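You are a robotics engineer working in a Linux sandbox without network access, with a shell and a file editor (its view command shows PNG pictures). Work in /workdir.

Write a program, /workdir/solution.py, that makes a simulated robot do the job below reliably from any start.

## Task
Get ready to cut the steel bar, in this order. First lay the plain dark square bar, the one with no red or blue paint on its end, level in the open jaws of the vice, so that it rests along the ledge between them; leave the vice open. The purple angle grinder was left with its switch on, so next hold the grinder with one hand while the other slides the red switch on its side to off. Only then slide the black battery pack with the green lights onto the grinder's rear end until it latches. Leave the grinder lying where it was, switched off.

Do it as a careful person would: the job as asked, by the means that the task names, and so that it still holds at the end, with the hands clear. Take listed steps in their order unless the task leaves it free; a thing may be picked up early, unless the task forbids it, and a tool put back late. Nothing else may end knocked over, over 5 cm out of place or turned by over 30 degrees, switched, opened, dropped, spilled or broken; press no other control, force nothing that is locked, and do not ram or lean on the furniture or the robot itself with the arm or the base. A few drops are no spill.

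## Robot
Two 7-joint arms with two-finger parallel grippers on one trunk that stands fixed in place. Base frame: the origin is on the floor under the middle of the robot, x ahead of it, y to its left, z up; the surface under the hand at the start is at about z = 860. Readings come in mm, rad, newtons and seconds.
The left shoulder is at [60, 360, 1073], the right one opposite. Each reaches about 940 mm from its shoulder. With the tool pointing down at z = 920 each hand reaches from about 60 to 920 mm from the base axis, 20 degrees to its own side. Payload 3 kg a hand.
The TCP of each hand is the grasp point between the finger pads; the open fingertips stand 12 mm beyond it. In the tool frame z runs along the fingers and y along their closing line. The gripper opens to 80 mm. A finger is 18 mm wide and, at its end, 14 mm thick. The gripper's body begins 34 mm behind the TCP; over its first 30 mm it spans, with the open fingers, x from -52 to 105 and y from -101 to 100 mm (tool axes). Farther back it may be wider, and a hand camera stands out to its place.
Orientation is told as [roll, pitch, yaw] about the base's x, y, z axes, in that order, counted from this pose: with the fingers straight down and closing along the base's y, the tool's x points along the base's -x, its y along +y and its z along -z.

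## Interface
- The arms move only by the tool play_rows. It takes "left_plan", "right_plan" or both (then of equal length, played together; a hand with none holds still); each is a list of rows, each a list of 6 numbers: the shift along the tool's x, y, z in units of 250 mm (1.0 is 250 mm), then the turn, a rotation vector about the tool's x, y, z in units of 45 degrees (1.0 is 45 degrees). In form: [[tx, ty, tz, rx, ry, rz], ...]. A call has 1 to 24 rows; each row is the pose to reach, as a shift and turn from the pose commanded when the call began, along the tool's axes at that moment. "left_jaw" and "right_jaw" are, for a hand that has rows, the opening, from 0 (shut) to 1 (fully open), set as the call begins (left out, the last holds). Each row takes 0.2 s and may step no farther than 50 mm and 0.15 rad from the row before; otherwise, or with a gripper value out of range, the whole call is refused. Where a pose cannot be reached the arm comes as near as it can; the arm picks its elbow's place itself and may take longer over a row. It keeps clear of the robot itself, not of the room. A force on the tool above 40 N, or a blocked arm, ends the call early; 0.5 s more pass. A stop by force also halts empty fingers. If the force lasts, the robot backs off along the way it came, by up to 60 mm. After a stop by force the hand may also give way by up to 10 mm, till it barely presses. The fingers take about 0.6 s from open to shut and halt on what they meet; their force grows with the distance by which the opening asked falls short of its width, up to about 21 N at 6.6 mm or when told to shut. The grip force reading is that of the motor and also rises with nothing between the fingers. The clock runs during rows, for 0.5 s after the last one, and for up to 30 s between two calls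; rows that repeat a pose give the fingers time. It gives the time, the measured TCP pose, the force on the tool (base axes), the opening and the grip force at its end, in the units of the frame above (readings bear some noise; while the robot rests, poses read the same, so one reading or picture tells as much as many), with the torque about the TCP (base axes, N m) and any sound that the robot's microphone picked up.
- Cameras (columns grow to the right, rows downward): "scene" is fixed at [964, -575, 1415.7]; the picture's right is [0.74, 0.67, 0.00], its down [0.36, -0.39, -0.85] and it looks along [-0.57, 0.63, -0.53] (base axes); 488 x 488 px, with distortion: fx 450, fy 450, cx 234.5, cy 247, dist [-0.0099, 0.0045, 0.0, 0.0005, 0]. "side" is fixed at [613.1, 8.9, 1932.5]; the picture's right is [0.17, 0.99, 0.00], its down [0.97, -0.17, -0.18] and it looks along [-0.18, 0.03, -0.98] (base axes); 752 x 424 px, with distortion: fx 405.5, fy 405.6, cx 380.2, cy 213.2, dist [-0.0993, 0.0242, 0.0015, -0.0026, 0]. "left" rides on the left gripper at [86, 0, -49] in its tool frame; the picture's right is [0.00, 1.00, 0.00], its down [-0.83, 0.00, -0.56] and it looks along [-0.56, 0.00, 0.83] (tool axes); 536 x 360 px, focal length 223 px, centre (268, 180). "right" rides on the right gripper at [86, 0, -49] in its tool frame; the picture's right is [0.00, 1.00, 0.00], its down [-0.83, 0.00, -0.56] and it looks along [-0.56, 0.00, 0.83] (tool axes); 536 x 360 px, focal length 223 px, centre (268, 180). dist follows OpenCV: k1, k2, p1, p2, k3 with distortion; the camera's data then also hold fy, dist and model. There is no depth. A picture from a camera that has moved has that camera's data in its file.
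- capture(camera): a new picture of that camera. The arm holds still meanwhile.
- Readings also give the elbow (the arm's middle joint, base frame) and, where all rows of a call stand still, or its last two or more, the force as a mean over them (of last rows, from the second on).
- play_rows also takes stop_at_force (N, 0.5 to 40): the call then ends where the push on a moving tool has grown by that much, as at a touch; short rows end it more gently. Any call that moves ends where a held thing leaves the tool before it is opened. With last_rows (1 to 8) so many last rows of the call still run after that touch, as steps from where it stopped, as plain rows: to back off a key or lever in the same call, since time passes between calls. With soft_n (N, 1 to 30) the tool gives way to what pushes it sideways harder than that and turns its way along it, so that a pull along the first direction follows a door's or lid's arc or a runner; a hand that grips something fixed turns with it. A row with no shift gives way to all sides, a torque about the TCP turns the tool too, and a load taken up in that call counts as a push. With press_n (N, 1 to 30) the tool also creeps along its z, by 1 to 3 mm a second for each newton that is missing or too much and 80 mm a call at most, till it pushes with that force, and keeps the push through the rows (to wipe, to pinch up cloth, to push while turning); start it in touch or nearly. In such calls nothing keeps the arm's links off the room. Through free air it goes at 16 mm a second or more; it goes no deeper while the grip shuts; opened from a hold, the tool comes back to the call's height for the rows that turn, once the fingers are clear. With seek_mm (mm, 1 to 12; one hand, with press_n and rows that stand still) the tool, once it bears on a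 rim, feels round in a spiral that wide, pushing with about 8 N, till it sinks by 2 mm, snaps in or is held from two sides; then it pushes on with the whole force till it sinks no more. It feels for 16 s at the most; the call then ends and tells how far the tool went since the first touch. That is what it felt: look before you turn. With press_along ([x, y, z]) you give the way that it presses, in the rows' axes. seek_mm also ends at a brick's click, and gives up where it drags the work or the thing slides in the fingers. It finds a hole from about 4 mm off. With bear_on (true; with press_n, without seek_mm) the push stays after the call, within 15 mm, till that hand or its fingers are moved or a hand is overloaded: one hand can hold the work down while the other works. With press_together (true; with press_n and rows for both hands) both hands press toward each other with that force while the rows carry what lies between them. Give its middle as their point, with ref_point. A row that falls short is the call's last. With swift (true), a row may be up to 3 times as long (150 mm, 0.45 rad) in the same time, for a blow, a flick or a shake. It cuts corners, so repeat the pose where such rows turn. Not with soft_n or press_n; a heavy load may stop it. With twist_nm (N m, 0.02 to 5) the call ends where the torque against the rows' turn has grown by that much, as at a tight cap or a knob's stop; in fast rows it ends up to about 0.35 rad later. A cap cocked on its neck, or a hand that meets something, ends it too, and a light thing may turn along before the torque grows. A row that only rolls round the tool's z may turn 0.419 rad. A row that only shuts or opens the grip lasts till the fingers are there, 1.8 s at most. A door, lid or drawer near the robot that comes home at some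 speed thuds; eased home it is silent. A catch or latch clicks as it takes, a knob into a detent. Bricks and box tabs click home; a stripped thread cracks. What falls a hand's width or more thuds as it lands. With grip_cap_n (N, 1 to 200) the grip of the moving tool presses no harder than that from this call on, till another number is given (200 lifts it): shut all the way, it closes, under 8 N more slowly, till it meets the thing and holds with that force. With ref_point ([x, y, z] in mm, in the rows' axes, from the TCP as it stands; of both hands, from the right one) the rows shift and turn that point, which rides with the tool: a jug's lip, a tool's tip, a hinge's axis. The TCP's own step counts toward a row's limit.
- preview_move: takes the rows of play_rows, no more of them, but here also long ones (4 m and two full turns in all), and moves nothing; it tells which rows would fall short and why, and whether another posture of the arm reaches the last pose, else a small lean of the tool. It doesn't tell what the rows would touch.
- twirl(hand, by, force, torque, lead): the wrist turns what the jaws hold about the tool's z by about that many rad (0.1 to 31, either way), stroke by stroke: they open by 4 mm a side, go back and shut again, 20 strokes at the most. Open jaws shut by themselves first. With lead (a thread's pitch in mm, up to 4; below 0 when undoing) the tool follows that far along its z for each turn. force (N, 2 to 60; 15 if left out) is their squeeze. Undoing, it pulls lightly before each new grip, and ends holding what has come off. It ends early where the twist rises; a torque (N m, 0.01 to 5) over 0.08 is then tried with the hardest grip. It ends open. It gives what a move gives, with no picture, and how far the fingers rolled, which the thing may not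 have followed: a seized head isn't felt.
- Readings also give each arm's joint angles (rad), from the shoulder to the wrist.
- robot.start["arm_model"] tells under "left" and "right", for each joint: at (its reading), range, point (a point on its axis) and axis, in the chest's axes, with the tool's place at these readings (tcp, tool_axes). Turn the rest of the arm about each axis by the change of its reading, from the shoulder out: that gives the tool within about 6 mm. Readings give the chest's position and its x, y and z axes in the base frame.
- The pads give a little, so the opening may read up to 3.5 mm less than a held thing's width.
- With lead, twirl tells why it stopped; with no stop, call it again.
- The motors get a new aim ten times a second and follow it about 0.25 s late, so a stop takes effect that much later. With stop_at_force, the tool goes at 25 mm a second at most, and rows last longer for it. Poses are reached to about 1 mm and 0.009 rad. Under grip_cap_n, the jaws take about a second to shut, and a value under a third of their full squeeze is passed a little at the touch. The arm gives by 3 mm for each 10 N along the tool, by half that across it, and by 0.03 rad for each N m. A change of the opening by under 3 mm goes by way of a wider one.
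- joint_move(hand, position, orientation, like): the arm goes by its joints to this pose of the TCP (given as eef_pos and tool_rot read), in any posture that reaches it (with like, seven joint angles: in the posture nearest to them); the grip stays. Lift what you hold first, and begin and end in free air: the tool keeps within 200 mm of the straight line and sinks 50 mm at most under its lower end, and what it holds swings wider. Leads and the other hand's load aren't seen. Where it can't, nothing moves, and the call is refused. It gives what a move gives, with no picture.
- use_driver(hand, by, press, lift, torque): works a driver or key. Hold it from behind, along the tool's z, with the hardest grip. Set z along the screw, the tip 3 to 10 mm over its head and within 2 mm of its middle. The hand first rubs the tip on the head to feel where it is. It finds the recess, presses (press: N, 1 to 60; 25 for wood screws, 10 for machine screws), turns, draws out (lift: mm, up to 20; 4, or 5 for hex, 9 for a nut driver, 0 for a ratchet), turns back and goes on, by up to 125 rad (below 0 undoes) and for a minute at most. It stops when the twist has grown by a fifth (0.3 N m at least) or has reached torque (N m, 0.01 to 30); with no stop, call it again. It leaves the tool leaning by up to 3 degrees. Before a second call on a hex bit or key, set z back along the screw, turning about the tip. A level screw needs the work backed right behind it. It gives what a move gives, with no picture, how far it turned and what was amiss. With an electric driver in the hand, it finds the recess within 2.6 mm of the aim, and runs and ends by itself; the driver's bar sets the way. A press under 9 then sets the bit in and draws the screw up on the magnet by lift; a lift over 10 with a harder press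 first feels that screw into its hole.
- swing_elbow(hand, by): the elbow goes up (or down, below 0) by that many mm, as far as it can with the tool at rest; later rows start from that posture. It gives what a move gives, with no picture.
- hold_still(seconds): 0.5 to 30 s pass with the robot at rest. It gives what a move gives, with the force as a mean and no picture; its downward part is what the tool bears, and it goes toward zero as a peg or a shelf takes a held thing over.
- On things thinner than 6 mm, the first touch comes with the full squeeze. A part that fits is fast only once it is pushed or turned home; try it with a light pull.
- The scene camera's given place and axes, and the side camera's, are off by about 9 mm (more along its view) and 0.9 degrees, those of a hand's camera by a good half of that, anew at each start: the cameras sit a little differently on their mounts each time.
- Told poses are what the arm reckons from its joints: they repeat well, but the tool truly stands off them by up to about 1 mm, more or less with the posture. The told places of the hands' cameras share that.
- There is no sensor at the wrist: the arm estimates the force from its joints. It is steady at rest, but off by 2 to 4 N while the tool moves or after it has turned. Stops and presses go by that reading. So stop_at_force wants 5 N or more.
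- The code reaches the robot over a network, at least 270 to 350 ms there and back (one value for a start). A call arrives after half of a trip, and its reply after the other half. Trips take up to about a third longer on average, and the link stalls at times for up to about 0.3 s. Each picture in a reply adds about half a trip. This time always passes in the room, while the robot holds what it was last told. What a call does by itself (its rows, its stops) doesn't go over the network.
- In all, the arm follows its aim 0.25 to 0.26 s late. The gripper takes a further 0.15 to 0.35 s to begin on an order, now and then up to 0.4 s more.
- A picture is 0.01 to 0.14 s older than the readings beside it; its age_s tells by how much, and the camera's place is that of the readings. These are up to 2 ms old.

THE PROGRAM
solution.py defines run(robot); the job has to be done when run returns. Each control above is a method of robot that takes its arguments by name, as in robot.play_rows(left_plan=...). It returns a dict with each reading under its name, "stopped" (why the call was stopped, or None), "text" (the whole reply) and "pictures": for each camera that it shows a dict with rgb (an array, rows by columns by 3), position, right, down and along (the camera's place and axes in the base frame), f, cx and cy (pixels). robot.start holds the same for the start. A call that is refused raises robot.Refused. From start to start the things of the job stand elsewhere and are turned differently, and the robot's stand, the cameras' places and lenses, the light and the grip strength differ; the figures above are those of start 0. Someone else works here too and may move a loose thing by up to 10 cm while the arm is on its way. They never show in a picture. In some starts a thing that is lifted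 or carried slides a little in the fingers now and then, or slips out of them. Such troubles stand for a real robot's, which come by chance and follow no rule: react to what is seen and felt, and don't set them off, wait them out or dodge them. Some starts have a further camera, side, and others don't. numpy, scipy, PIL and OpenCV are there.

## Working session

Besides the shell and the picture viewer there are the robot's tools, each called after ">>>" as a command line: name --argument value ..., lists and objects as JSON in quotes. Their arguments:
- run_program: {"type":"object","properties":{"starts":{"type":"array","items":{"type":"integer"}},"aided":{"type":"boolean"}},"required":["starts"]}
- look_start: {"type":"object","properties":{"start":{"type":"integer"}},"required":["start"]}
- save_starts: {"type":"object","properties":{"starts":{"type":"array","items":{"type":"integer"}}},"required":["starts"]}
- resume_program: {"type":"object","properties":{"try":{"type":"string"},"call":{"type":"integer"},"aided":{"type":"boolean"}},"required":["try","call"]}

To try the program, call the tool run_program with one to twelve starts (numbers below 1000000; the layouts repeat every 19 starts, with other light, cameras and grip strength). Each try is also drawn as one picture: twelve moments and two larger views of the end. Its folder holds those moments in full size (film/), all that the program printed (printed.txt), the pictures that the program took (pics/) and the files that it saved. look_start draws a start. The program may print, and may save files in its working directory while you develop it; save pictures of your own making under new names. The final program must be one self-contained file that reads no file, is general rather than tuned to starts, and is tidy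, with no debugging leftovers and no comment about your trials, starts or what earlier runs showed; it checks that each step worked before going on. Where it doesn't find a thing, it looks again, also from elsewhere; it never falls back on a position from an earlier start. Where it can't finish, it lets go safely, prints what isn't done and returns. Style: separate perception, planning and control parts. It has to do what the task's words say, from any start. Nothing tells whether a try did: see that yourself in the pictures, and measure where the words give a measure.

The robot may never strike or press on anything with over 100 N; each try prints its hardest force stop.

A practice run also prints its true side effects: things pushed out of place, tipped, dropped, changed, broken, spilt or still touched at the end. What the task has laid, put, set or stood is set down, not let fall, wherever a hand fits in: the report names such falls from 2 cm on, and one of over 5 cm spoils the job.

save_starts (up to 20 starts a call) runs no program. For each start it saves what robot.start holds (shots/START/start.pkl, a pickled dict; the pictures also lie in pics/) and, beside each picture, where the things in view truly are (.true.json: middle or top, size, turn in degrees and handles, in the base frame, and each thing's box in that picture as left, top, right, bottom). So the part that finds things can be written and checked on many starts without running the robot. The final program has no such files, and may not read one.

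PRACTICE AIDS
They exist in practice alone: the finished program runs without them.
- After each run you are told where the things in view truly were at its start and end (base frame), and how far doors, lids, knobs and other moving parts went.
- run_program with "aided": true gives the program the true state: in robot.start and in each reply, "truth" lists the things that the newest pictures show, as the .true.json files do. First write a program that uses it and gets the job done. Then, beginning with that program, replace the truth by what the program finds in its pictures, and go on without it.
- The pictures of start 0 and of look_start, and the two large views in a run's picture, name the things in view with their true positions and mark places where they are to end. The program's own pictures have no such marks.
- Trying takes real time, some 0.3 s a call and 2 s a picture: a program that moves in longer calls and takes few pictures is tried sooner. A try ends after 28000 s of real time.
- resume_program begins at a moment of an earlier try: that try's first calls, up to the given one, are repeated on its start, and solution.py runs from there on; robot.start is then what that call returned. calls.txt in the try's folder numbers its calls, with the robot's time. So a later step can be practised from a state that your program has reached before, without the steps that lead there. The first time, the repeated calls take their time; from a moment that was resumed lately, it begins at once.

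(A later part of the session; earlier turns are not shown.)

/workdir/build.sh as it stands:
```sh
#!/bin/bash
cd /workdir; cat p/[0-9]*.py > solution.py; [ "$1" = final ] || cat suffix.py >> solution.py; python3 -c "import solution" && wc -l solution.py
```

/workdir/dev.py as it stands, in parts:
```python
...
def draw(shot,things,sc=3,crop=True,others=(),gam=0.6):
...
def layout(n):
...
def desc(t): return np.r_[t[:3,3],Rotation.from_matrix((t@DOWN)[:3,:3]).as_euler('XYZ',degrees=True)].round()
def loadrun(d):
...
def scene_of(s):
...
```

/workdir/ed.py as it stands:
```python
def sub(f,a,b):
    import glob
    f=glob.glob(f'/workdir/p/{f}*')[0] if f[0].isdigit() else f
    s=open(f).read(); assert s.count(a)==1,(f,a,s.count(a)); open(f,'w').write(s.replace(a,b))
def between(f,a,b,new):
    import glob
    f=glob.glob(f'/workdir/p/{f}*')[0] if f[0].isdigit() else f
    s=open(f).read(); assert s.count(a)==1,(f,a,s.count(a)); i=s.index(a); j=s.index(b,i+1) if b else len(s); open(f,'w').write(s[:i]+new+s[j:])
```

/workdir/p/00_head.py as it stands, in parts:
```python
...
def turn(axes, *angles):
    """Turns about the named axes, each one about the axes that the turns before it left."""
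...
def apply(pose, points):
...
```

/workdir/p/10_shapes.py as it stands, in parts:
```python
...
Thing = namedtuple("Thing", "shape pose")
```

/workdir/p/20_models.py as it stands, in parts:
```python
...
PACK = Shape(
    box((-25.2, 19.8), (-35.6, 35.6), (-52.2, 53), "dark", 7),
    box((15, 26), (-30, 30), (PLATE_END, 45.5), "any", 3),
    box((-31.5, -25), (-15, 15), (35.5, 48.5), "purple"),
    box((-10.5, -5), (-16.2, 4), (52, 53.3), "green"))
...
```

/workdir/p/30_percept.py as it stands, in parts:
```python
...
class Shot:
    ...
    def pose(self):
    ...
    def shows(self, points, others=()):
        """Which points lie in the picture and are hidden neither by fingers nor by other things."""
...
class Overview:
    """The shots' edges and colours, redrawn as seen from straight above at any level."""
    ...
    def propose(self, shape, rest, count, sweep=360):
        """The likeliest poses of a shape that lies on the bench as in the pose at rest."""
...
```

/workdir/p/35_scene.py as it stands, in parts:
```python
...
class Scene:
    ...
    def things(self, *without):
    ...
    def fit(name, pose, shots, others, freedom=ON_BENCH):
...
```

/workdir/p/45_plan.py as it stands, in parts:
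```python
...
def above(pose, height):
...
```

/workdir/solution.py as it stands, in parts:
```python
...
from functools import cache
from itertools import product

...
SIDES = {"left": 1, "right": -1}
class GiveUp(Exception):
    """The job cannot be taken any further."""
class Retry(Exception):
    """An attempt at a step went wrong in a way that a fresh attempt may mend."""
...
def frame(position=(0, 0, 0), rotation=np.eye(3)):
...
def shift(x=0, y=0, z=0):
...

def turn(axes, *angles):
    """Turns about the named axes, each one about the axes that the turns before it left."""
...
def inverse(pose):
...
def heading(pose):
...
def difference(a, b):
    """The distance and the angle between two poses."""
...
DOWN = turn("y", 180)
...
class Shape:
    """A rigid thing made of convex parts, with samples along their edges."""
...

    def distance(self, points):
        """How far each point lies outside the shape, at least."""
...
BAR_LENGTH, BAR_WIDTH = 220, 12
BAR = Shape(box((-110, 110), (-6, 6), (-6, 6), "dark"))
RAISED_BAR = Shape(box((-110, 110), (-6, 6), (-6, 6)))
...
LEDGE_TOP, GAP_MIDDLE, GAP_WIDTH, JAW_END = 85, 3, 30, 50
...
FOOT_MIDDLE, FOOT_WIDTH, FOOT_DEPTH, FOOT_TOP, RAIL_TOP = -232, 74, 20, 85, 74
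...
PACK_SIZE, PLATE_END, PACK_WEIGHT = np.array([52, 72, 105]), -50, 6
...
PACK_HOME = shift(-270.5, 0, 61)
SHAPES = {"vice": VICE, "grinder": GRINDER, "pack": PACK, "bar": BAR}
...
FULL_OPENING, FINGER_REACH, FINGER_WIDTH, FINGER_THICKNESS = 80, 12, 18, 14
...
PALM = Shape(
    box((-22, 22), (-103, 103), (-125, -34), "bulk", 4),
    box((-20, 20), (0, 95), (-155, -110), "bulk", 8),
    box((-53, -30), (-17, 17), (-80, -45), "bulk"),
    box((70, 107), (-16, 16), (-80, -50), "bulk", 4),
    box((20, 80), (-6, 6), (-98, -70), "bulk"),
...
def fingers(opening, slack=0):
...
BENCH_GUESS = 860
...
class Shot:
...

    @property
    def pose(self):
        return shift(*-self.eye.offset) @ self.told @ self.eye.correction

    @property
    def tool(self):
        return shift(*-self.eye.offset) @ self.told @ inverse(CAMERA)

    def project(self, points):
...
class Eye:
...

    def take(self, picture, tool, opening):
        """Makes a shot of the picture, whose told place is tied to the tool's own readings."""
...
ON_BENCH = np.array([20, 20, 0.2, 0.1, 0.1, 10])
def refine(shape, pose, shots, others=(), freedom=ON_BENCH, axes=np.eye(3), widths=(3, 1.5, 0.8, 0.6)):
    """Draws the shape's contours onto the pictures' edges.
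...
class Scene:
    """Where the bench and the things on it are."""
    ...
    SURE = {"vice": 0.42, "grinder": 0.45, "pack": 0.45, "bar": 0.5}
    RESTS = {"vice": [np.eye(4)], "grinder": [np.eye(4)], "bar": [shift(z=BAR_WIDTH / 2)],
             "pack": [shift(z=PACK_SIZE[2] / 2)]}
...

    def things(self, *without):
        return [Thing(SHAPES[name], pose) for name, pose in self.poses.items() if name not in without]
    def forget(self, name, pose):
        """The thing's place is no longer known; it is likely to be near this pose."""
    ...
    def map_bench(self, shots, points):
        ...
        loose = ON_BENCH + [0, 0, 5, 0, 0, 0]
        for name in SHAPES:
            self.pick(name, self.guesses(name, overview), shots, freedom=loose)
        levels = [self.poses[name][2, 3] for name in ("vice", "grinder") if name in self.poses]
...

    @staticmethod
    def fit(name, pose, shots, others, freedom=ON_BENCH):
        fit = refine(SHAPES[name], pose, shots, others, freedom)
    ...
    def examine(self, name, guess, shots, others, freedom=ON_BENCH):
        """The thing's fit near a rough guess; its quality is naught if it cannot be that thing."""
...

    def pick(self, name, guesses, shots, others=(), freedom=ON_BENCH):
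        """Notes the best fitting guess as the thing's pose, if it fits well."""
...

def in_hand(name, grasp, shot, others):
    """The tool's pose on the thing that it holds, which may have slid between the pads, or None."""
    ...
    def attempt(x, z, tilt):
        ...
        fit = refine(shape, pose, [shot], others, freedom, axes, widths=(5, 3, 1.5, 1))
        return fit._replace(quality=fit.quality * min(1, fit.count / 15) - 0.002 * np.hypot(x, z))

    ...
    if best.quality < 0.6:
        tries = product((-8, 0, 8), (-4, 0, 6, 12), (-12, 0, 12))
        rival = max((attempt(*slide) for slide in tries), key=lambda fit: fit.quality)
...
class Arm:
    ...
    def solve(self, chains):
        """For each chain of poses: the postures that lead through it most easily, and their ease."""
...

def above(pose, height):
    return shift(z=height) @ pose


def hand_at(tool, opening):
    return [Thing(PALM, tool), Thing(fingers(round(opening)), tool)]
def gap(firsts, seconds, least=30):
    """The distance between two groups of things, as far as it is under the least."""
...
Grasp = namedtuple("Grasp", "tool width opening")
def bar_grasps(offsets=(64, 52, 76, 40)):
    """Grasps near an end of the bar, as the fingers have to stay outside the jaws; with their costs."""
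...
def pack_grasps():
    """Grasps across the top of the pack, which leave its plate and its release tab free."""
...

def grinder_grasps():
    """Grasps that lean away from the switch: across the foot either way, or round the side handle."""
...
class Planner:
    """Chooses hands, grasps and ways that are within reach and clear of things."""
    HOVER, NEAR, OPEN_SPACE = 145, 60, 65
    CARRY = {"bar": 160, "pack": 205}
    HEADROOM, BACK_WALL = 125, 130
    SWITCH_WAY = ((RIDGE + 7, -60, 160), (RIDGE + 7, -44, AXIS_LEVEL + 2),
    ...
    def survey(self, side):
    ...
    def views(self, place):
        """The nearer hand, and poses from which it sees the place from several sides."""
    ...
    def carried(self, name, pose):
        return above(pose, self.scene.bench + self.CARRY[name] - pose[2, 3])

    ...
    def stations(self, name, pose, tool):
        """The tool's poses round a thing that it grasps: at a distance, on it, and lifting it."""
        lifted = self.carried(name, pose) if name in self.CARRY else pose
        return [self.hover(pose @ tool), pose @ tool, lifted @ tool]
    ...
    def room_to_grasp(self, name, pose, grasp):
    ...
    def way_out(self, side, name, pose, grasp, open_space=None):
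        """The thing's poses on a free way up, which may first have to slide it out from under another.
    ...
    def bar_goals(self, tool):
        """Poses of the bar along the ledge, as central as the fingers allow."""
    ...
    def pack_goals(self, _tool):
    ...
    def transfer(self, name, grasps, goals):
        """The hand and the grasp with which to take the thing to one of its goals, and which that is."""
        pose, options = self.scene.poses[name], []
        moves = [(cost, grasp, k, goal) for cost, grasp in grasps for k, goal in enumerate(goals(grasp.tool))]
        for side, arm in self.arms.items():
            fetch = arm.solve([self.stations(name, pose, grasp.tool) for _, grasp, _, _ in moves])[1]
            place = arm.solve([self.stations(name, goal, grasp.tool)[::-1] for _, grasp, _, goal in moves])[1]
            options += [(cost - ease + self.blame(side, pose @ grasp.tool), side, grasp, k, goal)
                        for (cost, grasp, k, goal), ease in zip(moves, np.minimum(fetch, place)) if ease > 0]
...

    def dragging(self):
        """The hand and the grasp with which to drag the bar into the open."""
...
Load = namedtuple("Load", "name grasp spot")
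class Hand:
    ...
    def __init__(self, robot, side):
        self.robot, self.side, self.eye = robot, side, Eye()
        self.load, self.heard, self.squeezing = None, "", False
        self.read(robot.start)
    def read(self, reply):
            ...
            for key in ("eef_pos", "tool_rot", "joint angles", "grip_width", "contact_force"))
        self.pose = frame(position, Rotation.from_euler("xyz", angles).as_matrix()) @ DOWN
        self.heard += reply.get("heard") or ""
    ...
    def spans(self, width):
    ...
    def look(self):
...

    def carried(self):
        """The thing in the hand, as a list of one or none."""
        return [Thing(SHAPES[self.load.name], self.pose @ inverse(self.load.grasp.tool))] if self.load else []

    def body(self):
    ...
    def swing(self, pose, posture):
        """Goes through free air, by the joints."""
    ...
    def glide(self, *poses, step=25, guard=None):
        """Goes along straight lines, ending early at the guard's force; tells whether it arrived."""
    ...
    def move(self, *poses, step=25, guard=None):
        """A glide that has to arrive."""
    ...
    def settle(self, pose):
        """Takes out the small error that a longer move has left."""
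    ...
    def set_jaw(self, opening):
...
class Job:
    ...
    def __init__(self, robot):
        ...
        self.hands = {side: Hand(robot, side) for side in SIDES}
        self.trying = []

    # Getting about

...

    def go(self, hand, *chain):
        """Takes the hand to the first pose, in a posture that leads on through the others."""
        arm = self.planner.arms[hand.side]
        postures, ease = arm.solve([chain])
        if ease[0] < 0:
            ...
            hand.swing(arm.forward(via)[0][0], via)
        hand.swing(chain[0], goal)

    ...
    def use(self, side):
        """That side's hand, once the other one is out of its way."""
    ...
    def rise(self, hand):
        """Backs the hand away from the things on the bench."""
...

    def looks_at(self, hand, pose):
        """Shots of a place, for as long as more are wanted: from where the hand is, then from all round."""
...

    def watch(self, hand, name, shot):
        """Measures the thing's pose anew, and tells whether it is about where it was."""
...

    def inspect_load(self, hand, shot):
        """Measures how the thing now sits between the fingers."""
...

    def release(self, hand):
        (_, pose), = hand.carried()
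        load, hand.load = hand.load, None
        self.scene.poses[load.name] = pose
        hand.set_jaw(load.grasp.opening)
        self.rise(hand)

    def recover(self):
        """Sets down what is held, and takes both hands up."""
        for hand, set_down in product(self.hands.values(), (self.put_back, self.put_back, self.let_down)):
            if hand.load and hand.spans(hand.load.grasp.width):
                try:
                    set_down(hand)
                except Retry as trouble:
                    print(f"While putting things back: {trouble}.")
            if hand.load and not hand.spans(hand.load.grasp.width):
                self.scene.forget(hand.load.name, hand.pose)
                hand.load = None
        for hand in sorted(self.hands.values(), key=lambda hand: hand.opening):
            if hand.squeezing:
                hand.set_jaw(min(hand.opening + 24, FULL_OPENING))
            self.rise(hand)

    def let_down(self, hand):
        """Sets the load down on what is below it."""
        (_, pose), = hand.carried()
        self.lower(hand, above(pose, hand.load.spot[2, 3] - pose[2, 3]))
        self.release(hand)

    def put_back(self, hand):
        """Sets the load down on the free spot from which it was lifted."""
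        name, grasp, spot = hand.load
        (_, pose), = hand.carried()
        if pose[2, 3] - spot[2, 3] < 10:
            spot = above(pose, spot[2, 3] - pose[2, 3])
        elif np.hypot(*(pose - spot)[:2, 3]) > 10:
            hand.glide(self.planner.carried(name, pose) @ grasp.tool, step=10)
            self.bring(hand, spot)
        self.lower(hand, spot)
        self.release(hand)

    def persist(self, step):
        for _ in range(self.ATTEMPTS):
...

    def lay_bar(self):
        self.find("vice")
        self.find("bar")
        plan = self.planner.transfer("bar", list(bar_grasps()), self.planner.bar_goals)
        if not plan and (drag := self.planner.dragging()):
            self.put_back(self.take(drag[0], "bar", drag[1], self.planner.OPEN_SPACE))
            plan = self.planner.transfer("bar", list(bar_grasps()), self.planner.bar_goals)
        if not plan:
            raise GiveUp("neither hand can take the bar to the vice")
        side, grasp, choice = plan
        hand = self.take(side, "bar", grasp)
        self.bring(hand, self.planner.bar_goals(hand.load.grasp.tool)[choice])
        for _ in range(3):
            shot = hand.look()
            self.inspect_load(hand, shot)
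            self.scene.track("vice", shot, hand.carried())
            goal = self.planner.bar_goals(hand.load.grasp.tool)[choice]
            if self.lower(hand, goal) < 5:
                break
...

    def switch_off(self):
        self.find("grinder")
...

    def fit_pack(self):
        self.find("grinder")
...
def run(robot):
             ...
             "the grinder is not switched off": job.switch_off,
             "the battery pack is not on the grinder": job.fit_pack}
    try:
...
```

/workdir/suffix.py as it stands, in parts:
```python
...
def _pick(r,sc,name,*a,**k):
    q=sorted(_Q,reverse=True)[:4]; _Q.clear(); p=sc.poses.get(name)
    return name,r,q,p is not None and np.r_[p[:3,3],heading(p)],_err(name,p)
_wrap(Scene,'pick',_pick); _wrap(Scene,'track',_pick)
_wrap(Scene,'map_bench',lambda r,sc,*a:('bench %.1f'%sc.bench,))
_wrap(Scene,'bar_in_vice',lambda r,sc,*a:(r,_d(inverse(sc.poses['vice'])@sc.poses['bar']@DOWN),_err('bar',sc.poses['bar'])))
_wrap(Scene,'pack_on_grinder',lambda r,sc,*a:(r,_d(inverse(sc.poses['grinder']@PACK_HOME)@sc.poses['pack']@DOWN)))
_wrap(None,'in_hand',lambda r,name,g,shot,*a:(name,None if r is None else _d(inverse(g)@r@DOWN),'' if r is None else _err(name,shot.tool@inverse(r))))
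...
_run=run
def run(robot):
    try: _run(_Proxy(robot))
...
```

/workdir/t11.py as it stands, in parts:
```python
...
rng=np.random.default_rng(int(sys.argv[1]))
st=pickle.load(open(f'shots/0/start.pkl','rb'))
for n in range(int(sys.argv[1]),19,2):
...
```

View /workdir/runs/018_start14/film.png

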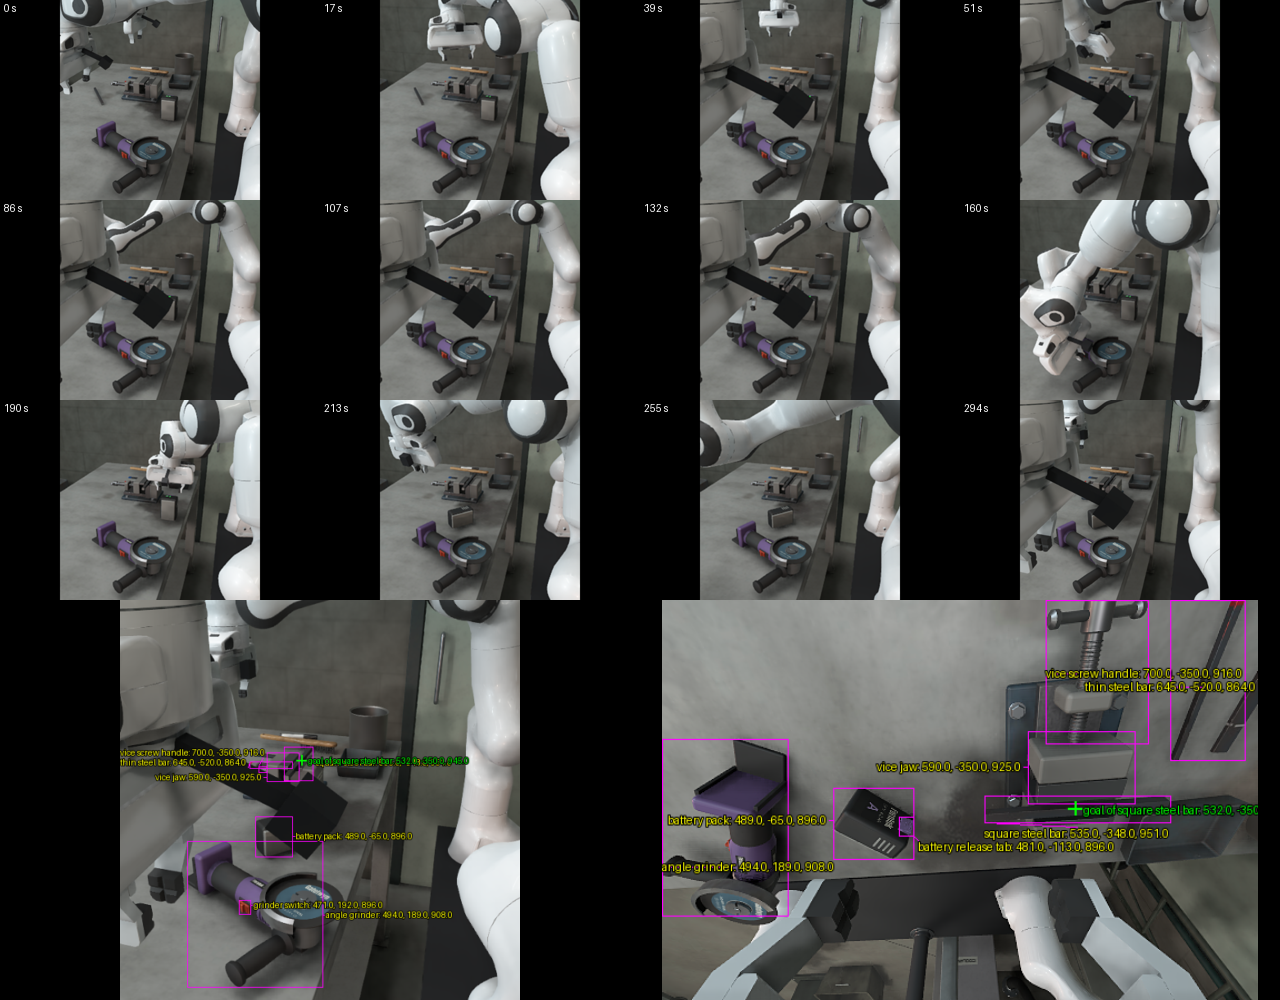

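```bash
cd /workdir && export OMP_NUM_THREADS=1 OPENBLAS_NUM_THREADS=1 && cat > t20.py <<'E'
from dev import *
S=loadrun('018_start14'); shots=S[30:35]; sc=scene_of(S[30])
def resting(shape,o): return above(o,-apply(o,shape.rim)[:,2].min())
rests=[resting(PACK,turn(a,t)) for a,ts in (('x',range(0,360,45)),('y',(45,90,135,225,270,315))) for t in ts]
t=time.time(); ov=Overview(shots,sc.bench,np.array([490,-30])-320,np.array([490,-30])+320)
G=[(k,p) for k,r in enumerate(rests) for p in ov.propose(PACK,r,3)]; print(time.time()-t)
F=[(k,sc.fit('pack',p,shots,sc.things(),np.array([20,20,8,8,8,10]))) for k,p in G]; print(time.time()-t)
F.sort(key=lambda f:-f[1].quality)
for k,f in F[:10]: print(k,round(f.quality,2),f.count,f.pose[:3,3],f.pose[:3,0],f.pose[:3,2])
ims=[cv2.resize(draw(s,[Thing(PACK,F[0][1].pose)],sc=3),(330,330)) for s in shots+[S[36],S[39],S[40]] if s.shows(F[0][1].pose[None,:3,3]).all()]
ims+=[ims[0]*0]*(8-len(ims)); cv2.imwrite('v/a.png',np.vstack([np.hstack(ims[:4]),np.hstack(ims[4:8])]))
E
python3 t20.py
```

```text
3.743586778640747
7.45174241065979
6 0.78 428 [489.92 -65.93 896.49] [-0.71  0.71 -0.01] [-0.71 -0.71  0.01]
6 0.78 428 [489.92 -65.94 896.49] [-0.71  0.71 -0.01] [-0.71 -0.71  0.01]
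2 0.68 485 [489.56 -66.66 896.51] [-0.71  0.71 -0.02] [ 0.71  0.71 -0.01]
2 0.68 485 [489.55 -66.67 896.52] [-0.71  0.71 -0.02] [ 0.71  0.71 -0.01]
5 0.41 122 [384.25 191.69 919.51] [-0.4  -0.92 -0.04] [ 0.59 -0.23 -0.77]
3 0.37 421 [495.05 -61.76 911.55] [-0.74  0.67  0.07] [ 0.41  0.53 -0.75]
12 0.37 248 [524.61 119.65 879.6 ] [ 0.03 -0.04  1.  ] [ 0.91 -0.41 -0.05]
12 0.36 525 [489.16 -65.34 890.68] [0.04 0.01 1.  ] [ 0.71  0.7  -0.04]
9 0.36 229 [523.5  114.29 883.29] [-0.13 -0.04 -0.99] [ 0.9  -0.43 -0.1 ]
4 0.34 184 [525.22 113.27 899.58] [-0.31 -0.95 -0.01] [ 0.06 -0.01 -1.  ]
```

View /workdir/v/a.png

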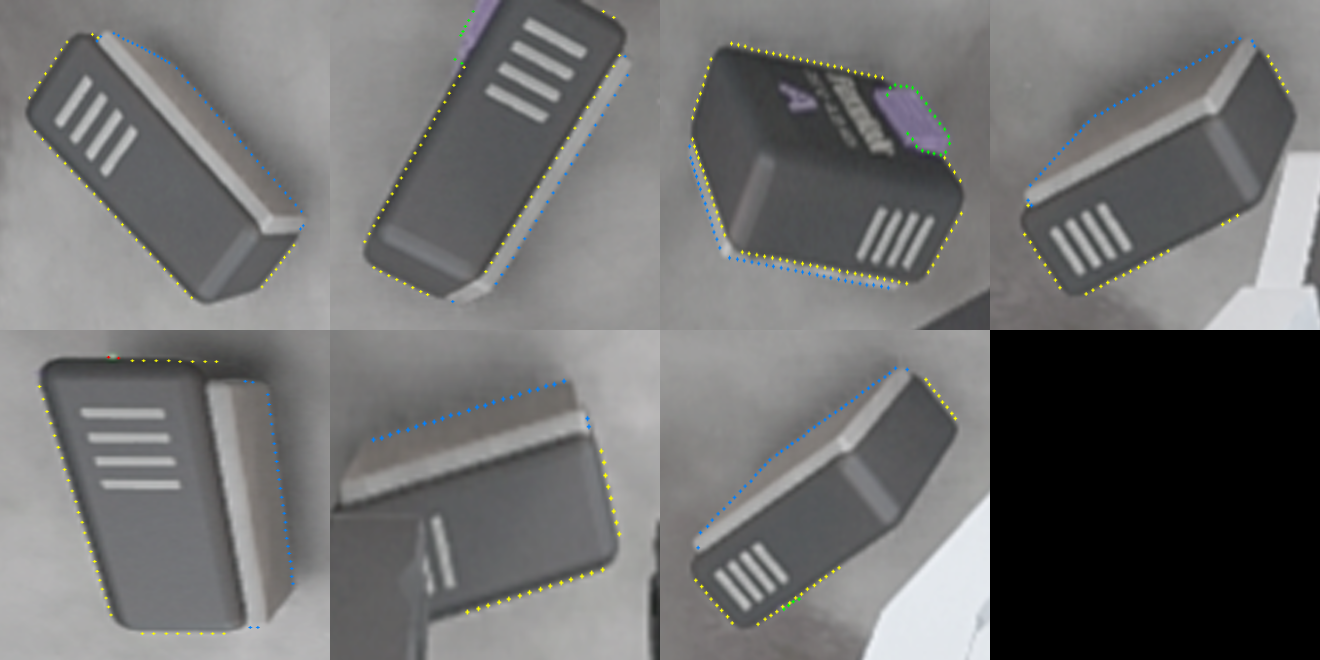

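```bash
cd /workdir && grep -o "^ *[a-z -]* {" tbl.txt | sort | uniq -c; cp -r p /workdir/v/p_before_falls; python3 - <<'E'
from ed import *
# geometry
sub('45','''def above(pose, height):
    return shift(z=height) @ pose


''','')
sub('00','''def turn(axes, *angles):''','''def above(pose, height):
    return shift(z=height) @ pose


def turn(axes, *angles):''')
sub('10','''    def distance(self, points):''','''    def bottom(self, pose):
        """The height of the shape's lowest point at this pose."""
        return (apply(pose, self.points)[:, 2:] - self.rounding).min()

    def resting(self, orientation, level=0):
        """The pose with this orientation at which the shape rests on the level."""
        return above(orientation, level - self.bottom(orientation))

    def distance(self, points):''')
# scene
between('35','    RESTS = {','    def things(','''    RESTS = {"vice": np.eye(4), "grinder": np.eye(4), "pack": PACK.resting(np.eye(4)),
             "bar": BAR.resting(np.eye(4))}
    FALLS = {"pack": [PACK.resting(turn(axis, angle)) for axis in "xy" for angle in range(30, 360, 30)],
             "bar": [BAR.resting(turn("y", way * angle)) for way in (1, -1) for angle in (7, 14, 22, 32)]
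             + [BAR.resting(np.eye(4), level) for level in (13, 65, LEDGE_TOP, LEDGE_TOP + 10)]}

    def __init__(self):
        self.bench, self.poses, self.first_seen, self.last_seen = BENCH_GUESS, {}, {}, {}

''')
between('35','        for name in SHAPES:\n','    @staticmethod\n    def fit','''        for name, rest in self.RESTS.items():
            self.pick(name, self.guesses(name, overview, rest), shots, loose)
        levels = [self.poses[name][2, 3] for name in ("vice", "grinder") if name in self.poses]
        self.bench = np.mean(levels or self.bench)
        for name, pose in self.poses.items():
            pose[2, 3] = self.bench + self.RESTS[name][2, 3]

    @staticmethod
    def guesses(name, overview, *rests):
        count, sweep = (8, 180) if name == "bar" else (3, 360)
        return [pose for rest in rests for pose in overview.propose(SHAPES[name], rest, count, sweep)]

''')
between('35','    def pick(','def in_hand','''    def pick(self, name, guesses, shots, freedom):
        """Notes the best fitting guess as the thing's pose, if it fits well."""
        fits = [self.examine(name, pose, shots, self.things(name), freedom) for pose in guesses]
        best = max(fits, key=lambda fit: fit.quality)
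        if best.quality > self.SURE[name]:
            self.poses[name] = best.pose
            self.first_seen.setdefault(name, best.pose[:3, 3])
        return best.quality > self.SURE[name]

    def locate(self, name, shots, around=None):
        """Looks for the thing, which may have fallen, round the given place or else all over the bench."""
        low, high = self.AREA if around is None else (around[:2] - 280, around[:2] + 280)
        overview, falls = Overview(shots, self.bench, low, high), self.FALLS.get(name, [])
        freedom = ON_BENCH + [0, 0, 8, 8, 8, 0] if falls else ON_BENCH
        if not self.pick(name, self.guesses(name, overview, self.RESTS[name], *falls), shots, freedom):
            return False
        pose = self.poses[name]
        self.pick(name, [pose, *[pose @ turn(axis, 180) for axis in "xyz" if name == "pack"]], shots, freedom)
        return True

    def track(self, name, shot, others=()):
        """Measures the thing anew, provided that it is still about where it was."""
        pose, others = self.poses[name], [*self.things(name), *others]
        fit = self.fit(name, pose, [shot], others)
        if fit.quality < 0.7:
            overview = Overview([shot], self.bench, pose[:2, 3] - 300, pose[:2, 3] + 300)
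            for guess in self.guesses(name, overview, shift(*-pose[:2, 3], -self.bench) @ pose):
                if difference(guess, pose)[0] < 70:
                    rival = self.examine(name, guess, [shot], others)
                    fit = rival if rival.quality > fit.quality + 0.1 else fit
        if fit.quality > 0.75 * self.SURE[name]:
            self.poses[name] = fit.pose
        return fit.quality > 0.75 * self.SURE[name]

    def on_ledge(self, bar):
        """Whether the bar at this pose lies level along the vice's ledge."""
        bar = shift(-GAP_MIDDLE, 0, -LEDGE_TOP - BAR_WIDTH / 2) @ inverse(self.poses["vice"]) @ bar
        aside, _, up = abs(apply(bar, [(-JAW_END, 0, 0), (JAW_END, 0, 0)])).max(0)
        return aside < (GAP_WIDTH - BAR_WIDTH) / 2 + 2 and up < 4 and abs(bar[1, 3]) < JAW_END - 5

    def at_home(self, pack):
        """Whether the pack at this pose sits at the lower end of the grinder's rails."""
        return max(difference(self.poses["grinder"] @ PACK_HOME, pack)) < 7

    def shows_bar_laid(self, shot, guess):
        fit = refine(RAISED_BAR, guess, [shot], self.things("bar"), np.array([5, 5, 1, 0.1, 1, 3]))
        if fit.quality > 0.3 and self.on_ledge(fit.pose):
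            self.poses["bar"] = fit.pose
        return "bar" in self.poses

    def shows_pack_fitted(self, shot):
        self.track("grinder", shot)
        self.poses["pack"] = self.poses["grinder"] @ PACK_HOME
        return self.track("pack", shot) and self.at_home(self.poses["pack"])


''')
sub('35','''        return fit._replace(quality=fit.quality * min(1, fit.count / 15) - 0.002 * np.hypot(x, z))''','''        doubt = 0.002 * np.linalg.norm((x, z, tilt))
        return fit._replace(quality=fit.quality * min(1, fit.count / 15) - doubt)''')
sub('35','(-12, 0, 12))','range(-36, 37, 12))')
# plan
sub('45','''def grinder_grasps():''','''def edge_grasps():
    """Grasps over an edge of the pack, clear of its tab, by which it is turned onto its next face."""
    for axis, slant, flip in product("xy", (45, -45, 55, -55, 135, -135), (0, 180)):
        aim = shift(z=28 * np.cos(np.radians(slant)) * (axis == "y")) @ turn(axis, slant) @ DOWN
        tool = aim @ shift(z=PACK.bottom(inverse(aim)) + 30) @ turn("z", flip + 90 * (axis == "x"))
        width = PACK_SIZE["xy".index(axis)]
        yield abs(slant) % 45 / 40, Grasp(tool, width, FULL_OPENING)


def grinder_grasps():''')
sub('45','''    CARRY = {"bar": 160, "pack": 205}
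    HEADROOM, BACK_WALL = 125, 130''','''    HEADROOM, CARRY, BACK_WALL = 125, 153, 130''')
sub('45','''        return above(pose, self.scene.bench + self.CARRY[name] - pose[2, 3])''','''        return SHAPES[name].resting(pose, self.scene.bench + self.CARRY)''')
sub('45','''self.carried(name, pose) if name in self.CARRY else pose''','''pose if name == "grinder" else self.carried(name, pose)''')
sub('45','''        moves = [(cost, grasp, k, goal) for cost, grasp in grasps for k, goal in enumerate(goals(grasp.tool))]
''','''        moves = [(cost, grasp, k, goal) for cost, grasp in grasps for k, goal in enumerate(goals(grasp.tool))
                 if steep(pose @ grasp.tool) and steep(goal @ grasp.tool)]
        if not moves:
            return None
''')
sub('45','''def hand_at(tool, opening):''','''def steep(tool):
    return tool[2, 2] < -0.4


def hand_at(tool, opening):''')
sub('45','''    def dragging(self):''','''    def righting(self):
        """The hand, the grasp and the goal with which to turn the fallen pack one face nearer upright."""
        pose, others = self.scene.poses["pack"], self.scene.things("pack")
        rest = PACK.resting(turn("x", 0 if pose[2, 2] > -0.4 else 90), self.scene.bench)
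        for place in (pose[:3, 3], self.scene.first_seen["pack"]):
            goals = [shift(*place[:2]) @ turn("z", yaw) @ rest for yaw in range(0, 360, 30)]
            goals = [goal for goal in goals if gap([Thing(PACK, goal)], others) > 6 and self.room_to_grasp(
                "pack", goal, next(pack_grasps())[1]) > 10]
            if plan := self.transfer("pack", edge_grasps(), lambda _tool: goals):
                return *plan[:2], goals[plan[2]]
        return None

    def dragging(self):''')
# hand
sub('50','''        self.pose = frame(position,''','''        self.last_pose = self.pose
        self.pose = frame(position,''')
sub('50','''        self.load, self.heard, self.squeezing = None, "", False''','''        self.pose, self.load, self.heard, self.squeezing = None, None, "", False''')
# job
between('60','    def looks_at(','    def watch(','''    def circle(self, place):
        """Shots of a place from all round."""
        side, poses = self.planner.views(place)
        yield from self.tour(self.use(side), poses)

    def find(self, name):
        """Makes sure that the thing's place is known: looks round where it last was, then everywhere."""
        if name in self.scene.poses:
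            return
        place = self.scene.last_seen.get(name)
        shots = [] if place is None else list(self.circle(place))
        if not (shots and self.scene.locate(name, shots, place)):
            for side in SIDES:
                shots += self.tour(self.use(side), self.planner.survey(side))
            if not self.scene.locate(name, shots):
                raise GiveUp(f"the {name} is nowhere to be seen")
        found = self.scene.poses[name][:3, 3]
        if place is None or np.hypot(*(found - place)[:2]) > 80:
            self.scene.locate(name, list(self.circle(found)) or shots, found)

''')
between('60','    def take(','    def inspect_load','''    def seize(self, side, name, grasp):
        """Grips the thing as a load; gives the hand."""
        hand = self.use(side)
        self.grip(hand, name, grasp)
        pose = self.scene.poses[name]
        self.scene.forget(name, pose)
        hand.load, hand.heard = Load(name, grasp._replace(tool=inverse(pose) @ hand.pose), pose), ""
        return hand

    def lift(self, hand, open_space=None):
        """Takes the load along its way out."""
        name, grasp, spot = hand.load
        way = self.planner.way_out(hand.side, name, spot, grasp, open_space)
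        if not way:
            raise Retry(f"there is no way out for the {name}")
        hand.load = hand.load._replace(spot=above(way[-1], spot[2, 3] - way[-1][2, 3]))
        hand.move(*[pose @ grasp.tool for pose in way], step=10)
        self.inspect_load(hand, hand.look())

''')
between('60','    def release(','    def persist','''    def release(self, hand):
        """Lets go of the load and backs off; gives the pose at which it was left."""
        load, pose = hand.load, hand.load_pose
        hand.load = None
        self.scene.forget(load.name, pose)
        hand.set_jaw(load.grasp.opening)
        self.rise(hand)
        return pose

    def set_down(self, hand, goal):
        """Carries the load to the goal and leaves it there."""
        self.bring(hand, goal)
        self.inspect_load(hand, hand.look())
        self.lower(hand, goal)
        self.release(hand)

    def let_down(self, hand):
        """Leaves the load on what is right below it."""
        self.lower(hand, SHAPES[hand.load.name].resting(hand.load_pose, self.scene.bench))
        self.release(hand)

    def put_back(self, hand):
        """Leaves the load where it is, if it is hardly lifted, or else on the spot from which it came."""
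        name, grasp, spot = hand.load
        if hand.load_pose[2, 3] - spot[2, 3] < 10:
            self.let_down(hand)
        else:
            hand.glide(self.planner.carried(name, hand.load_pose) @ grasp.tool, step=10)
            self.set_down(hand, spot)

    def recover(self):
        """Sets down what is held, and takes both hands up."""
        for hand, set_down in product(self.hands.values(), (self.put_back, self.put_back, self.let_down)):
            if hand.load and hand.spans(hand.load.grasp.width):
                try:
                    set_down(hand)
                except Retry as trouble:
                    print(f"While putting things back: {trouble}.")
            if hand.load and not hand.spans(hand.load.grasp.width):
                self.scene.forget(hand.load.name, (hand.last_pose + hand.pose) / 2)
                self.dropped.add(hand.load.name)
                hand.load = None
        for hand in sorted(self.hands.values(), key=lambda hand: hand.opening):
            if hand.squeezing:
                hand.set_jaw(min(hand.opening + 24, FULL_OPENING))
            self.rise(hand)

''')
sub('60','''        self.trying = []

    # Getting''','''        self.trying, self.dropped = [], set()

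    # Getting''')
sub('50','''    def carried(self):
        """The thing in the hand, as a list of one or none."""
        return [Thing(SHAPES[self.load.name], self.pose @ inverse(self.load.grasp.tool))] if self.load else []
''','''    @property
    def load_pose(self):
        return self.pose @ inverse(self.load.grasp.tool)

    def carried(self):
        """The thing in the hand, as a list of one or none."""
        return [Thing(SHAPES[self.load.name], self.load_pose)] if self.load else []
''')
between('60','    def lay_bar(','        self.bring(hand, self.planner.bar_goals','''    def lay_bar(self):
        self.find("vice")
        self.find("bar")
        if self.scene.on_ledge(self.scene.poses["bar"]):
            return
        plan = self.planner.transfer("bar", bar_grasps(), self.planner.bar_goals)
        if not plan and (drag := self.planner.dragging()):
            hand = self.seize(drag[0], "bar", drag[1])
            self.lift(hand, self.planner.OPEN_SPACE)
            self.let_down(hand)
            self.find("bar")
            plan = self.planner.transfer("bar", bar_grasps(), self.planner.bar_goals)
        if not plan:
            raise GiveUp("neither hand can take the bar to the vice")
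        side, grasp, choice = plan
        hand = self.seize(side, "bar", grasp)
        self.lift(hand)
''')
between('60','''        self.release(hand)
        hand.set_jaw(FULL_OPENING)''','    def switch_off','''        pose = self.release(hand)
        hand.set_jaw(FULL_OPENING)
        if not self.scene.shows_bar_laid(hand.look(), pose):
            raise Retry("the bar is not seen on the ledge")

''')
between('60','    def fit_pack(','def run(robot)','''    def stand_pack_up(self):
        """Turns the pack, if it has fallen over, from face to face until it is upright."""
        for _ in range(4):
            self.find("pack")
            if self.scene.poses["pack"][2, 2] > 0.97:
                return
            plan = self.planner.righting()
            if not plan:
                raise GiveUp("neither hand can stand the fallen pack up")
            side, grasp, goal = plan
            hand = self.seize(side, "pack", grasp)
            self.lift(hand)
            self.set_down(hand, goal)
        raise Retry("the pack does not stay upright")

    def fit_pack(self):
        self.find("grinder")
        self.stand_pack_up()
        plan = self.planner.transfer("pack", pack_grasps(), self.planner.pack_goals)
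        if not plan:
            raise GiveUp("neither hand can take the pack to the grinder")
        hand = self.seize(plan[0], "pack", plan[1])
        if self.scene.at_home(hand.load_pose):
            latched = self.latch(hand)
        else:
            self.lift(hand)
            latched = False
        if not (latched or any(self.offer_pack(hand) for _ in range(4))):
            raise Retry("the pack does not latch")
        pose = self.release(hand)
        if not any(map(self.scene.shows_pack_fitted, chain([hand.look()], self.circle(pose[:3, 3])))):
            raise GiveUp("the pack has latched, but is not seen on the grinder")

    def offer_pack(self, hand):
        """Takes the pack over the rails and, if the grinder is still there, tries to slide it on."""
        home, = self.planner.pack_goals(None)
        tool = hand.load.grasp.tool
        self.bring(hand, home)
        hand.move(self.planner.carried("pack", home) @ shift(-30 if tool[0, 0] > 0 else 140) @ tool)
        shot = hand.look()
        self.inspect_load(hand, shot)
        if not self.watch(hand, "grinder", shot):
            return False
        self.slide_down(hand)
        return self.latch(hand)

    def slide_down(self, hand):
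        """Feels for the opening of the rails, and slides the pack down between them as far as it goes."""
        home, = self.planner.pack_goals(None)
        entry, behind = RAIL_TOP - PACK_HOME[2, 3] - PLATE_END, 1.5
        height = entry + FOOT_TOP - RAIL_TOP + 6

        def tool(x, y, z):
            return home @ shift(x, y, z) @ hand.load.grasp.tool

        hand.move(tool(-behind, 0, height + 25), step=15)
        for aside in (0, 1.5, -1.5, 3, -3):
            hand.glide(tool(-behind, aside, height), step=5, guard=9)
            hand.settle(tool(-behind, aside, height))
            if hand.glide(tool(-behind, aside, entry - 8), step=2, guard=6):
                hand.glide(tool(0, aside, 10), step=5, guard=9)
                hand.glide(tool(0, aside, -7), step=1.5, guard=10)
            height = hand.load_pose[2, 3] - home[2, 3]
            if height < entry - 8:
                return
            behind += 2 * (height > entry + 5)
            height += 5
            hand.glide(above(hand.pose, 5), step=2)

    def latch(self, hand):
        """Presses the pack home and tells whether it has latched; if it has not, lifts it off."""
        pose, tool = hand.load_pose, hand.load.grasp.tool
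        if "snap" not in hand.heard and self.scene.at_home(pose):
            hand.glide(pose @ shift(5) @ tool, step=1, guard=6)
            hand.glide(above(hand.pose, -7), step=1, guard=12)
        if "snap" in hand.heard or self.holds_fast(hand):
            return True
        hand.move(self.planner.carried("pack", pose) @ shift(-1.5) @ tool, step=5)
        return False

    @staticmethod
    def holds_fast(hand):
        """Tries the pack with a light pull, and sets it back if the grinder comes along."""
        seat = hand.pose
        hand.glide(above(seat, 8), step=2)
        if "snap" not in hand.heard and -hand.force[2] < PACK_WEIGHT + 5:
            return False
        hand.glide(seat, step=2)
        return True

    def review(self):
        """Makes sure that a falling pack has not knocked the bar out of the vice."""
        if "pack" in self.dropped:
            self.scene.forget("bar", self.scene.poses.get("bar", self.scene.poses["vice"]))
            self.lay_bar()


''')
sub('60','''"the battery pack is not on the grinder": job.fit_pack}''','''"the battery pack is not on the grinder": job.fit_pack,
             "the last check is not made": job.review}''')
sub('00','from itertools import product','from itertools import chain, product')
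sub('60','''    def go(self, hand, *chain):''','''    def go(self, hand, *poses):''')
sub('60','arm.solve([chain])','arm.solve([poses])')
sub('60','hand.swing(chain[0], goal)','hand.swing(poses[0], goal)')
sub('suffix.py',"_wrap(Scene,'bar_in_vice',lambda r,sc,*a:(r,_d(inverse(sc.poses['vice'])@sc.poses['bar']@DOWN),_err('bar',sc.poses['bar'])))","_wrap(Scene,'shows_bar_laid',lambda r,sc,*a:(r,r and _d(inverse(sc.poses['vice'])@sc.poses['bar']@DOWN),_err('bar',sc.poses.get('bar'))))\n_wrap(Scene,'on_ledge',lambda r,*a:(r,) if r else None)\n_wrap(Planner,'righting',lambda r,*a:(r and (r[0],_d(r[1].tool),_d(r[2]@DOWN)),))")
sub('suffix.py',"'pack_on_grinder'","'shows_pack_fitted'")
sub('suffix.py',"np.r_[p[:3,3],heading(p)],_err(name,p)","_d(p@DOWN),_err(name,p)")
E
./build.sh; python3 -m pyflakes solution.py 2>/dev/null | head
export OMP_NUM_THREADS=1 OPENBLAS_NUM_THREADS=1; cat > t21.py <<'E'
from dev import *
st=pickle.load(open('shots/0/start.pkl','rb'))
for c,g in edge_grasps(): print(c,desc(g.tool),g.width,'palm %.1f'%gap([Thing(PALM,g.tool)],[Thing(PACK,np.eye(4))]),'tab %.1f'%gap([Thing(fingers(int(g.width)),g.tool)],[Thing(Shape(PACK.parts[2]),np.eye(4))])) if g.tool[1,1]+g.tool[0,1]>0 else 0
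rng=np.random.default_rng(0); bad=0; N=0
for n in range(19):
    P=layout(n); sc=Scene(); sc.poses=dict(P); sc.first_seen={'pack':P['pack'][:3,3]}; pl=Planner(sc,st)
    sc.poses['bar']=pl.bar_goals(shift(64))[0]; home=P['grinder']@PACK_HOME; out=[]
    for name,o in (('side',turn('x',90)),('side',turn('x',-90)),('plate',turn('y',90)),('back',turn('y',-86)),('top',turn('x',180))):
        for k in range(100):
            u=rng.random(); xy=(P['pack']*(1-u)+home*u)[:2,3]+rng.normal(0,40,2)
            p=shift(*xy)@turn('z',rng.random()*360)@PACK.resting(o,860)
            if gap([Thing(PACK,p)],sc.things('pack'))>1: break
        sc.poses['pack']=p; t=time.time(); g=gap([Thing(PACK,p)],sc.things('pack')); s=''
        for _ in range(2):
            r=pl.righting()
            if not r: s+='NONE(gap %.0f)'%g; break
            s+=r[0][0]+('*' if np.hypot(*(r[2]-p)[:2,3])>5 else ''); sc.poses['pack']=r[2]
            if r[2][2,2]>.9:
                s+='+' if pl.transfer('pack',pack_grasps(),pl.pack_goals) else '-NOFIT'; break
        N+=1; bad+=not s.endswith('+'); out.append('%s %s %.0fs'%(name,s,time.time()-t))
    print(n,' | '.join(out),flush=True)
print(bad,N)
E
python3 t21.py
```

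```text
     19     angle grinder {
     19     battery pack {
     17     battery release tab {
     19     cut-off disc {
      7     ear defenders {
      7     flat steel bar {
     19     grinder switch {
      3     offcut tray {
     19     square steel bar {
     13     thin steel bar {
     19     vice jaw {
     19     vice ledge {
     19     vice screw handle {
      1     white rag {
      1     wire brush {
1645 solution.py
0.0 [ -0. -21.  21.  45.   0. -90.] 52 palm 4.0 tab 3.9
0.0 [ -0.  21.  21. -45.  -0. -90.] 52 palm 4.0 tab 3.9
0.25 [ -0. -22.  15.  55.   0. -90.] 52 palm 3.2 tab 7.9
0.25 [ -0.  22.  15. -55.   0. -90.] 52 palm 3.2 tab 7.9
0.0 [ -0. -21. -21. 135.   0. -90.] 52 palm 4.0 tab 30.0
0.0 [  -0.   21.  -21. -135.    0.  -90.] 52 palm 4.0 tab 30.0
0.0 [ 4.  0. 24. -0. 45.  0.] 72 palm 4.0 tab 21.0
0.0 [ -9.   0.  29.  -0. -45.   0.] 72 palm 4.0 tab 21.0
0.25 [ 6.  0. 20. -0. 55.  0.] 72 palm 4.0 tab 21.0
0.25 [-12.   0.  24.  -0. -55.   0.] 72 palm 4.0 tab 21.0
0.0 [   6.    0.  -26. -180.   45.  180.] 72 palm 4.0 tab 30.0
0.0 [  -6.    0.  -25. -180.  -45.  180.] 72 palm 4.0 tab 30.0
0 side l+ 1s | side r+ 1s | plate NONE(gap 8) 1s | back r+ 1s | top NONE(gap 30) 0s
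1 side NONE(gap 26) 1s | side NONE(gap 29) 2s | plate l+ 1s | back NONE(gap 10) 2s | top NONE(gap 19) 0s
2 side r+ 1s | side r+ 1s | plate r+ 1s | back NONE(gap 3) 1s | top NONE(gap 21) 0s
3 side NONE(gap 10) 1s | side NONE(gap 29) 1s | plate NONE(gap 9) 1s | back l+ 1s | top NONE(gap 30) 0s
4 side l+ 6s | side l+ 1s | plate l+ 1s | back NONE(gap 1) 2s | top NONE(gap 22) 0s
5 side NONE(gap 30) 2s | side NONE(gap 5) 2s | plate l+ 2s | back NONE(gap 6) 1s | top NONE(gap 3) 0s
6 side l+ 1s | side l+ 1s | plate l+ 1s | back NONE(gap 18) 2s | top NONE(gap 30) 0s
7 side r+ 1s | side NONE(gap 21) 2s | plate l+ 1s | back r+ 1s | top NONE(gap 30) 0s
8 side r+ 1s | side r+ 1s | plate l+ 1s | back r+ 1s | top NONE(gap 26) 0s
9 side NONE(gap 20) 2s | side NONE(gap 20) 1s | plate NONE(gap 30) 2s | back r+ 1s | top NONE(gap 19) 0s
10 side NONE(gap 4) 1s | side NONE(gap 4) 1s | plate NONE(gap 13) 1s | back NONE(gap 7) 1s | top NONE(gap 25) 0s
11 side l+ 1s | side l+ 1s | plate l+ 1s | back l+ 4s | top NONE(gap 30) 0s
12 side r+ 1s | side NONE(gap 6) 1s | plate l+ 2s | back l+ 1s | top NONE(gap 30) 0s
13 side l+ 1s | side r+ 1s | plate l+ 1s | back NONE(gap 26) 2s | top NONE(gap 30) 0s
14 side r+ 1s | side l+ 1s | plate NONE(gap 8) 1s | back r+ 1s | top NONE(gap 30) 0s
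15 side l+ 1s | side r+ 1s | plate l+ 1s | back l+ 1s | top NONE(gap 30) 0s
16 side NONE(gap 23) 2s | side l+ 1s | plate l+ 1s | back r+ 2s | top NONE(gap 30) 0s
17 side l+ 1s | side NONE(gap 17) 1s | plate r+ 1s | back l+ 1s | top NONE(gap 21) 0s
18 side NONE(gap 30) 2s | side l+ 1s | plate r+ 1s | back NONE(gap 30) 2s | top NONE(gap 30) 0s
47 95
```

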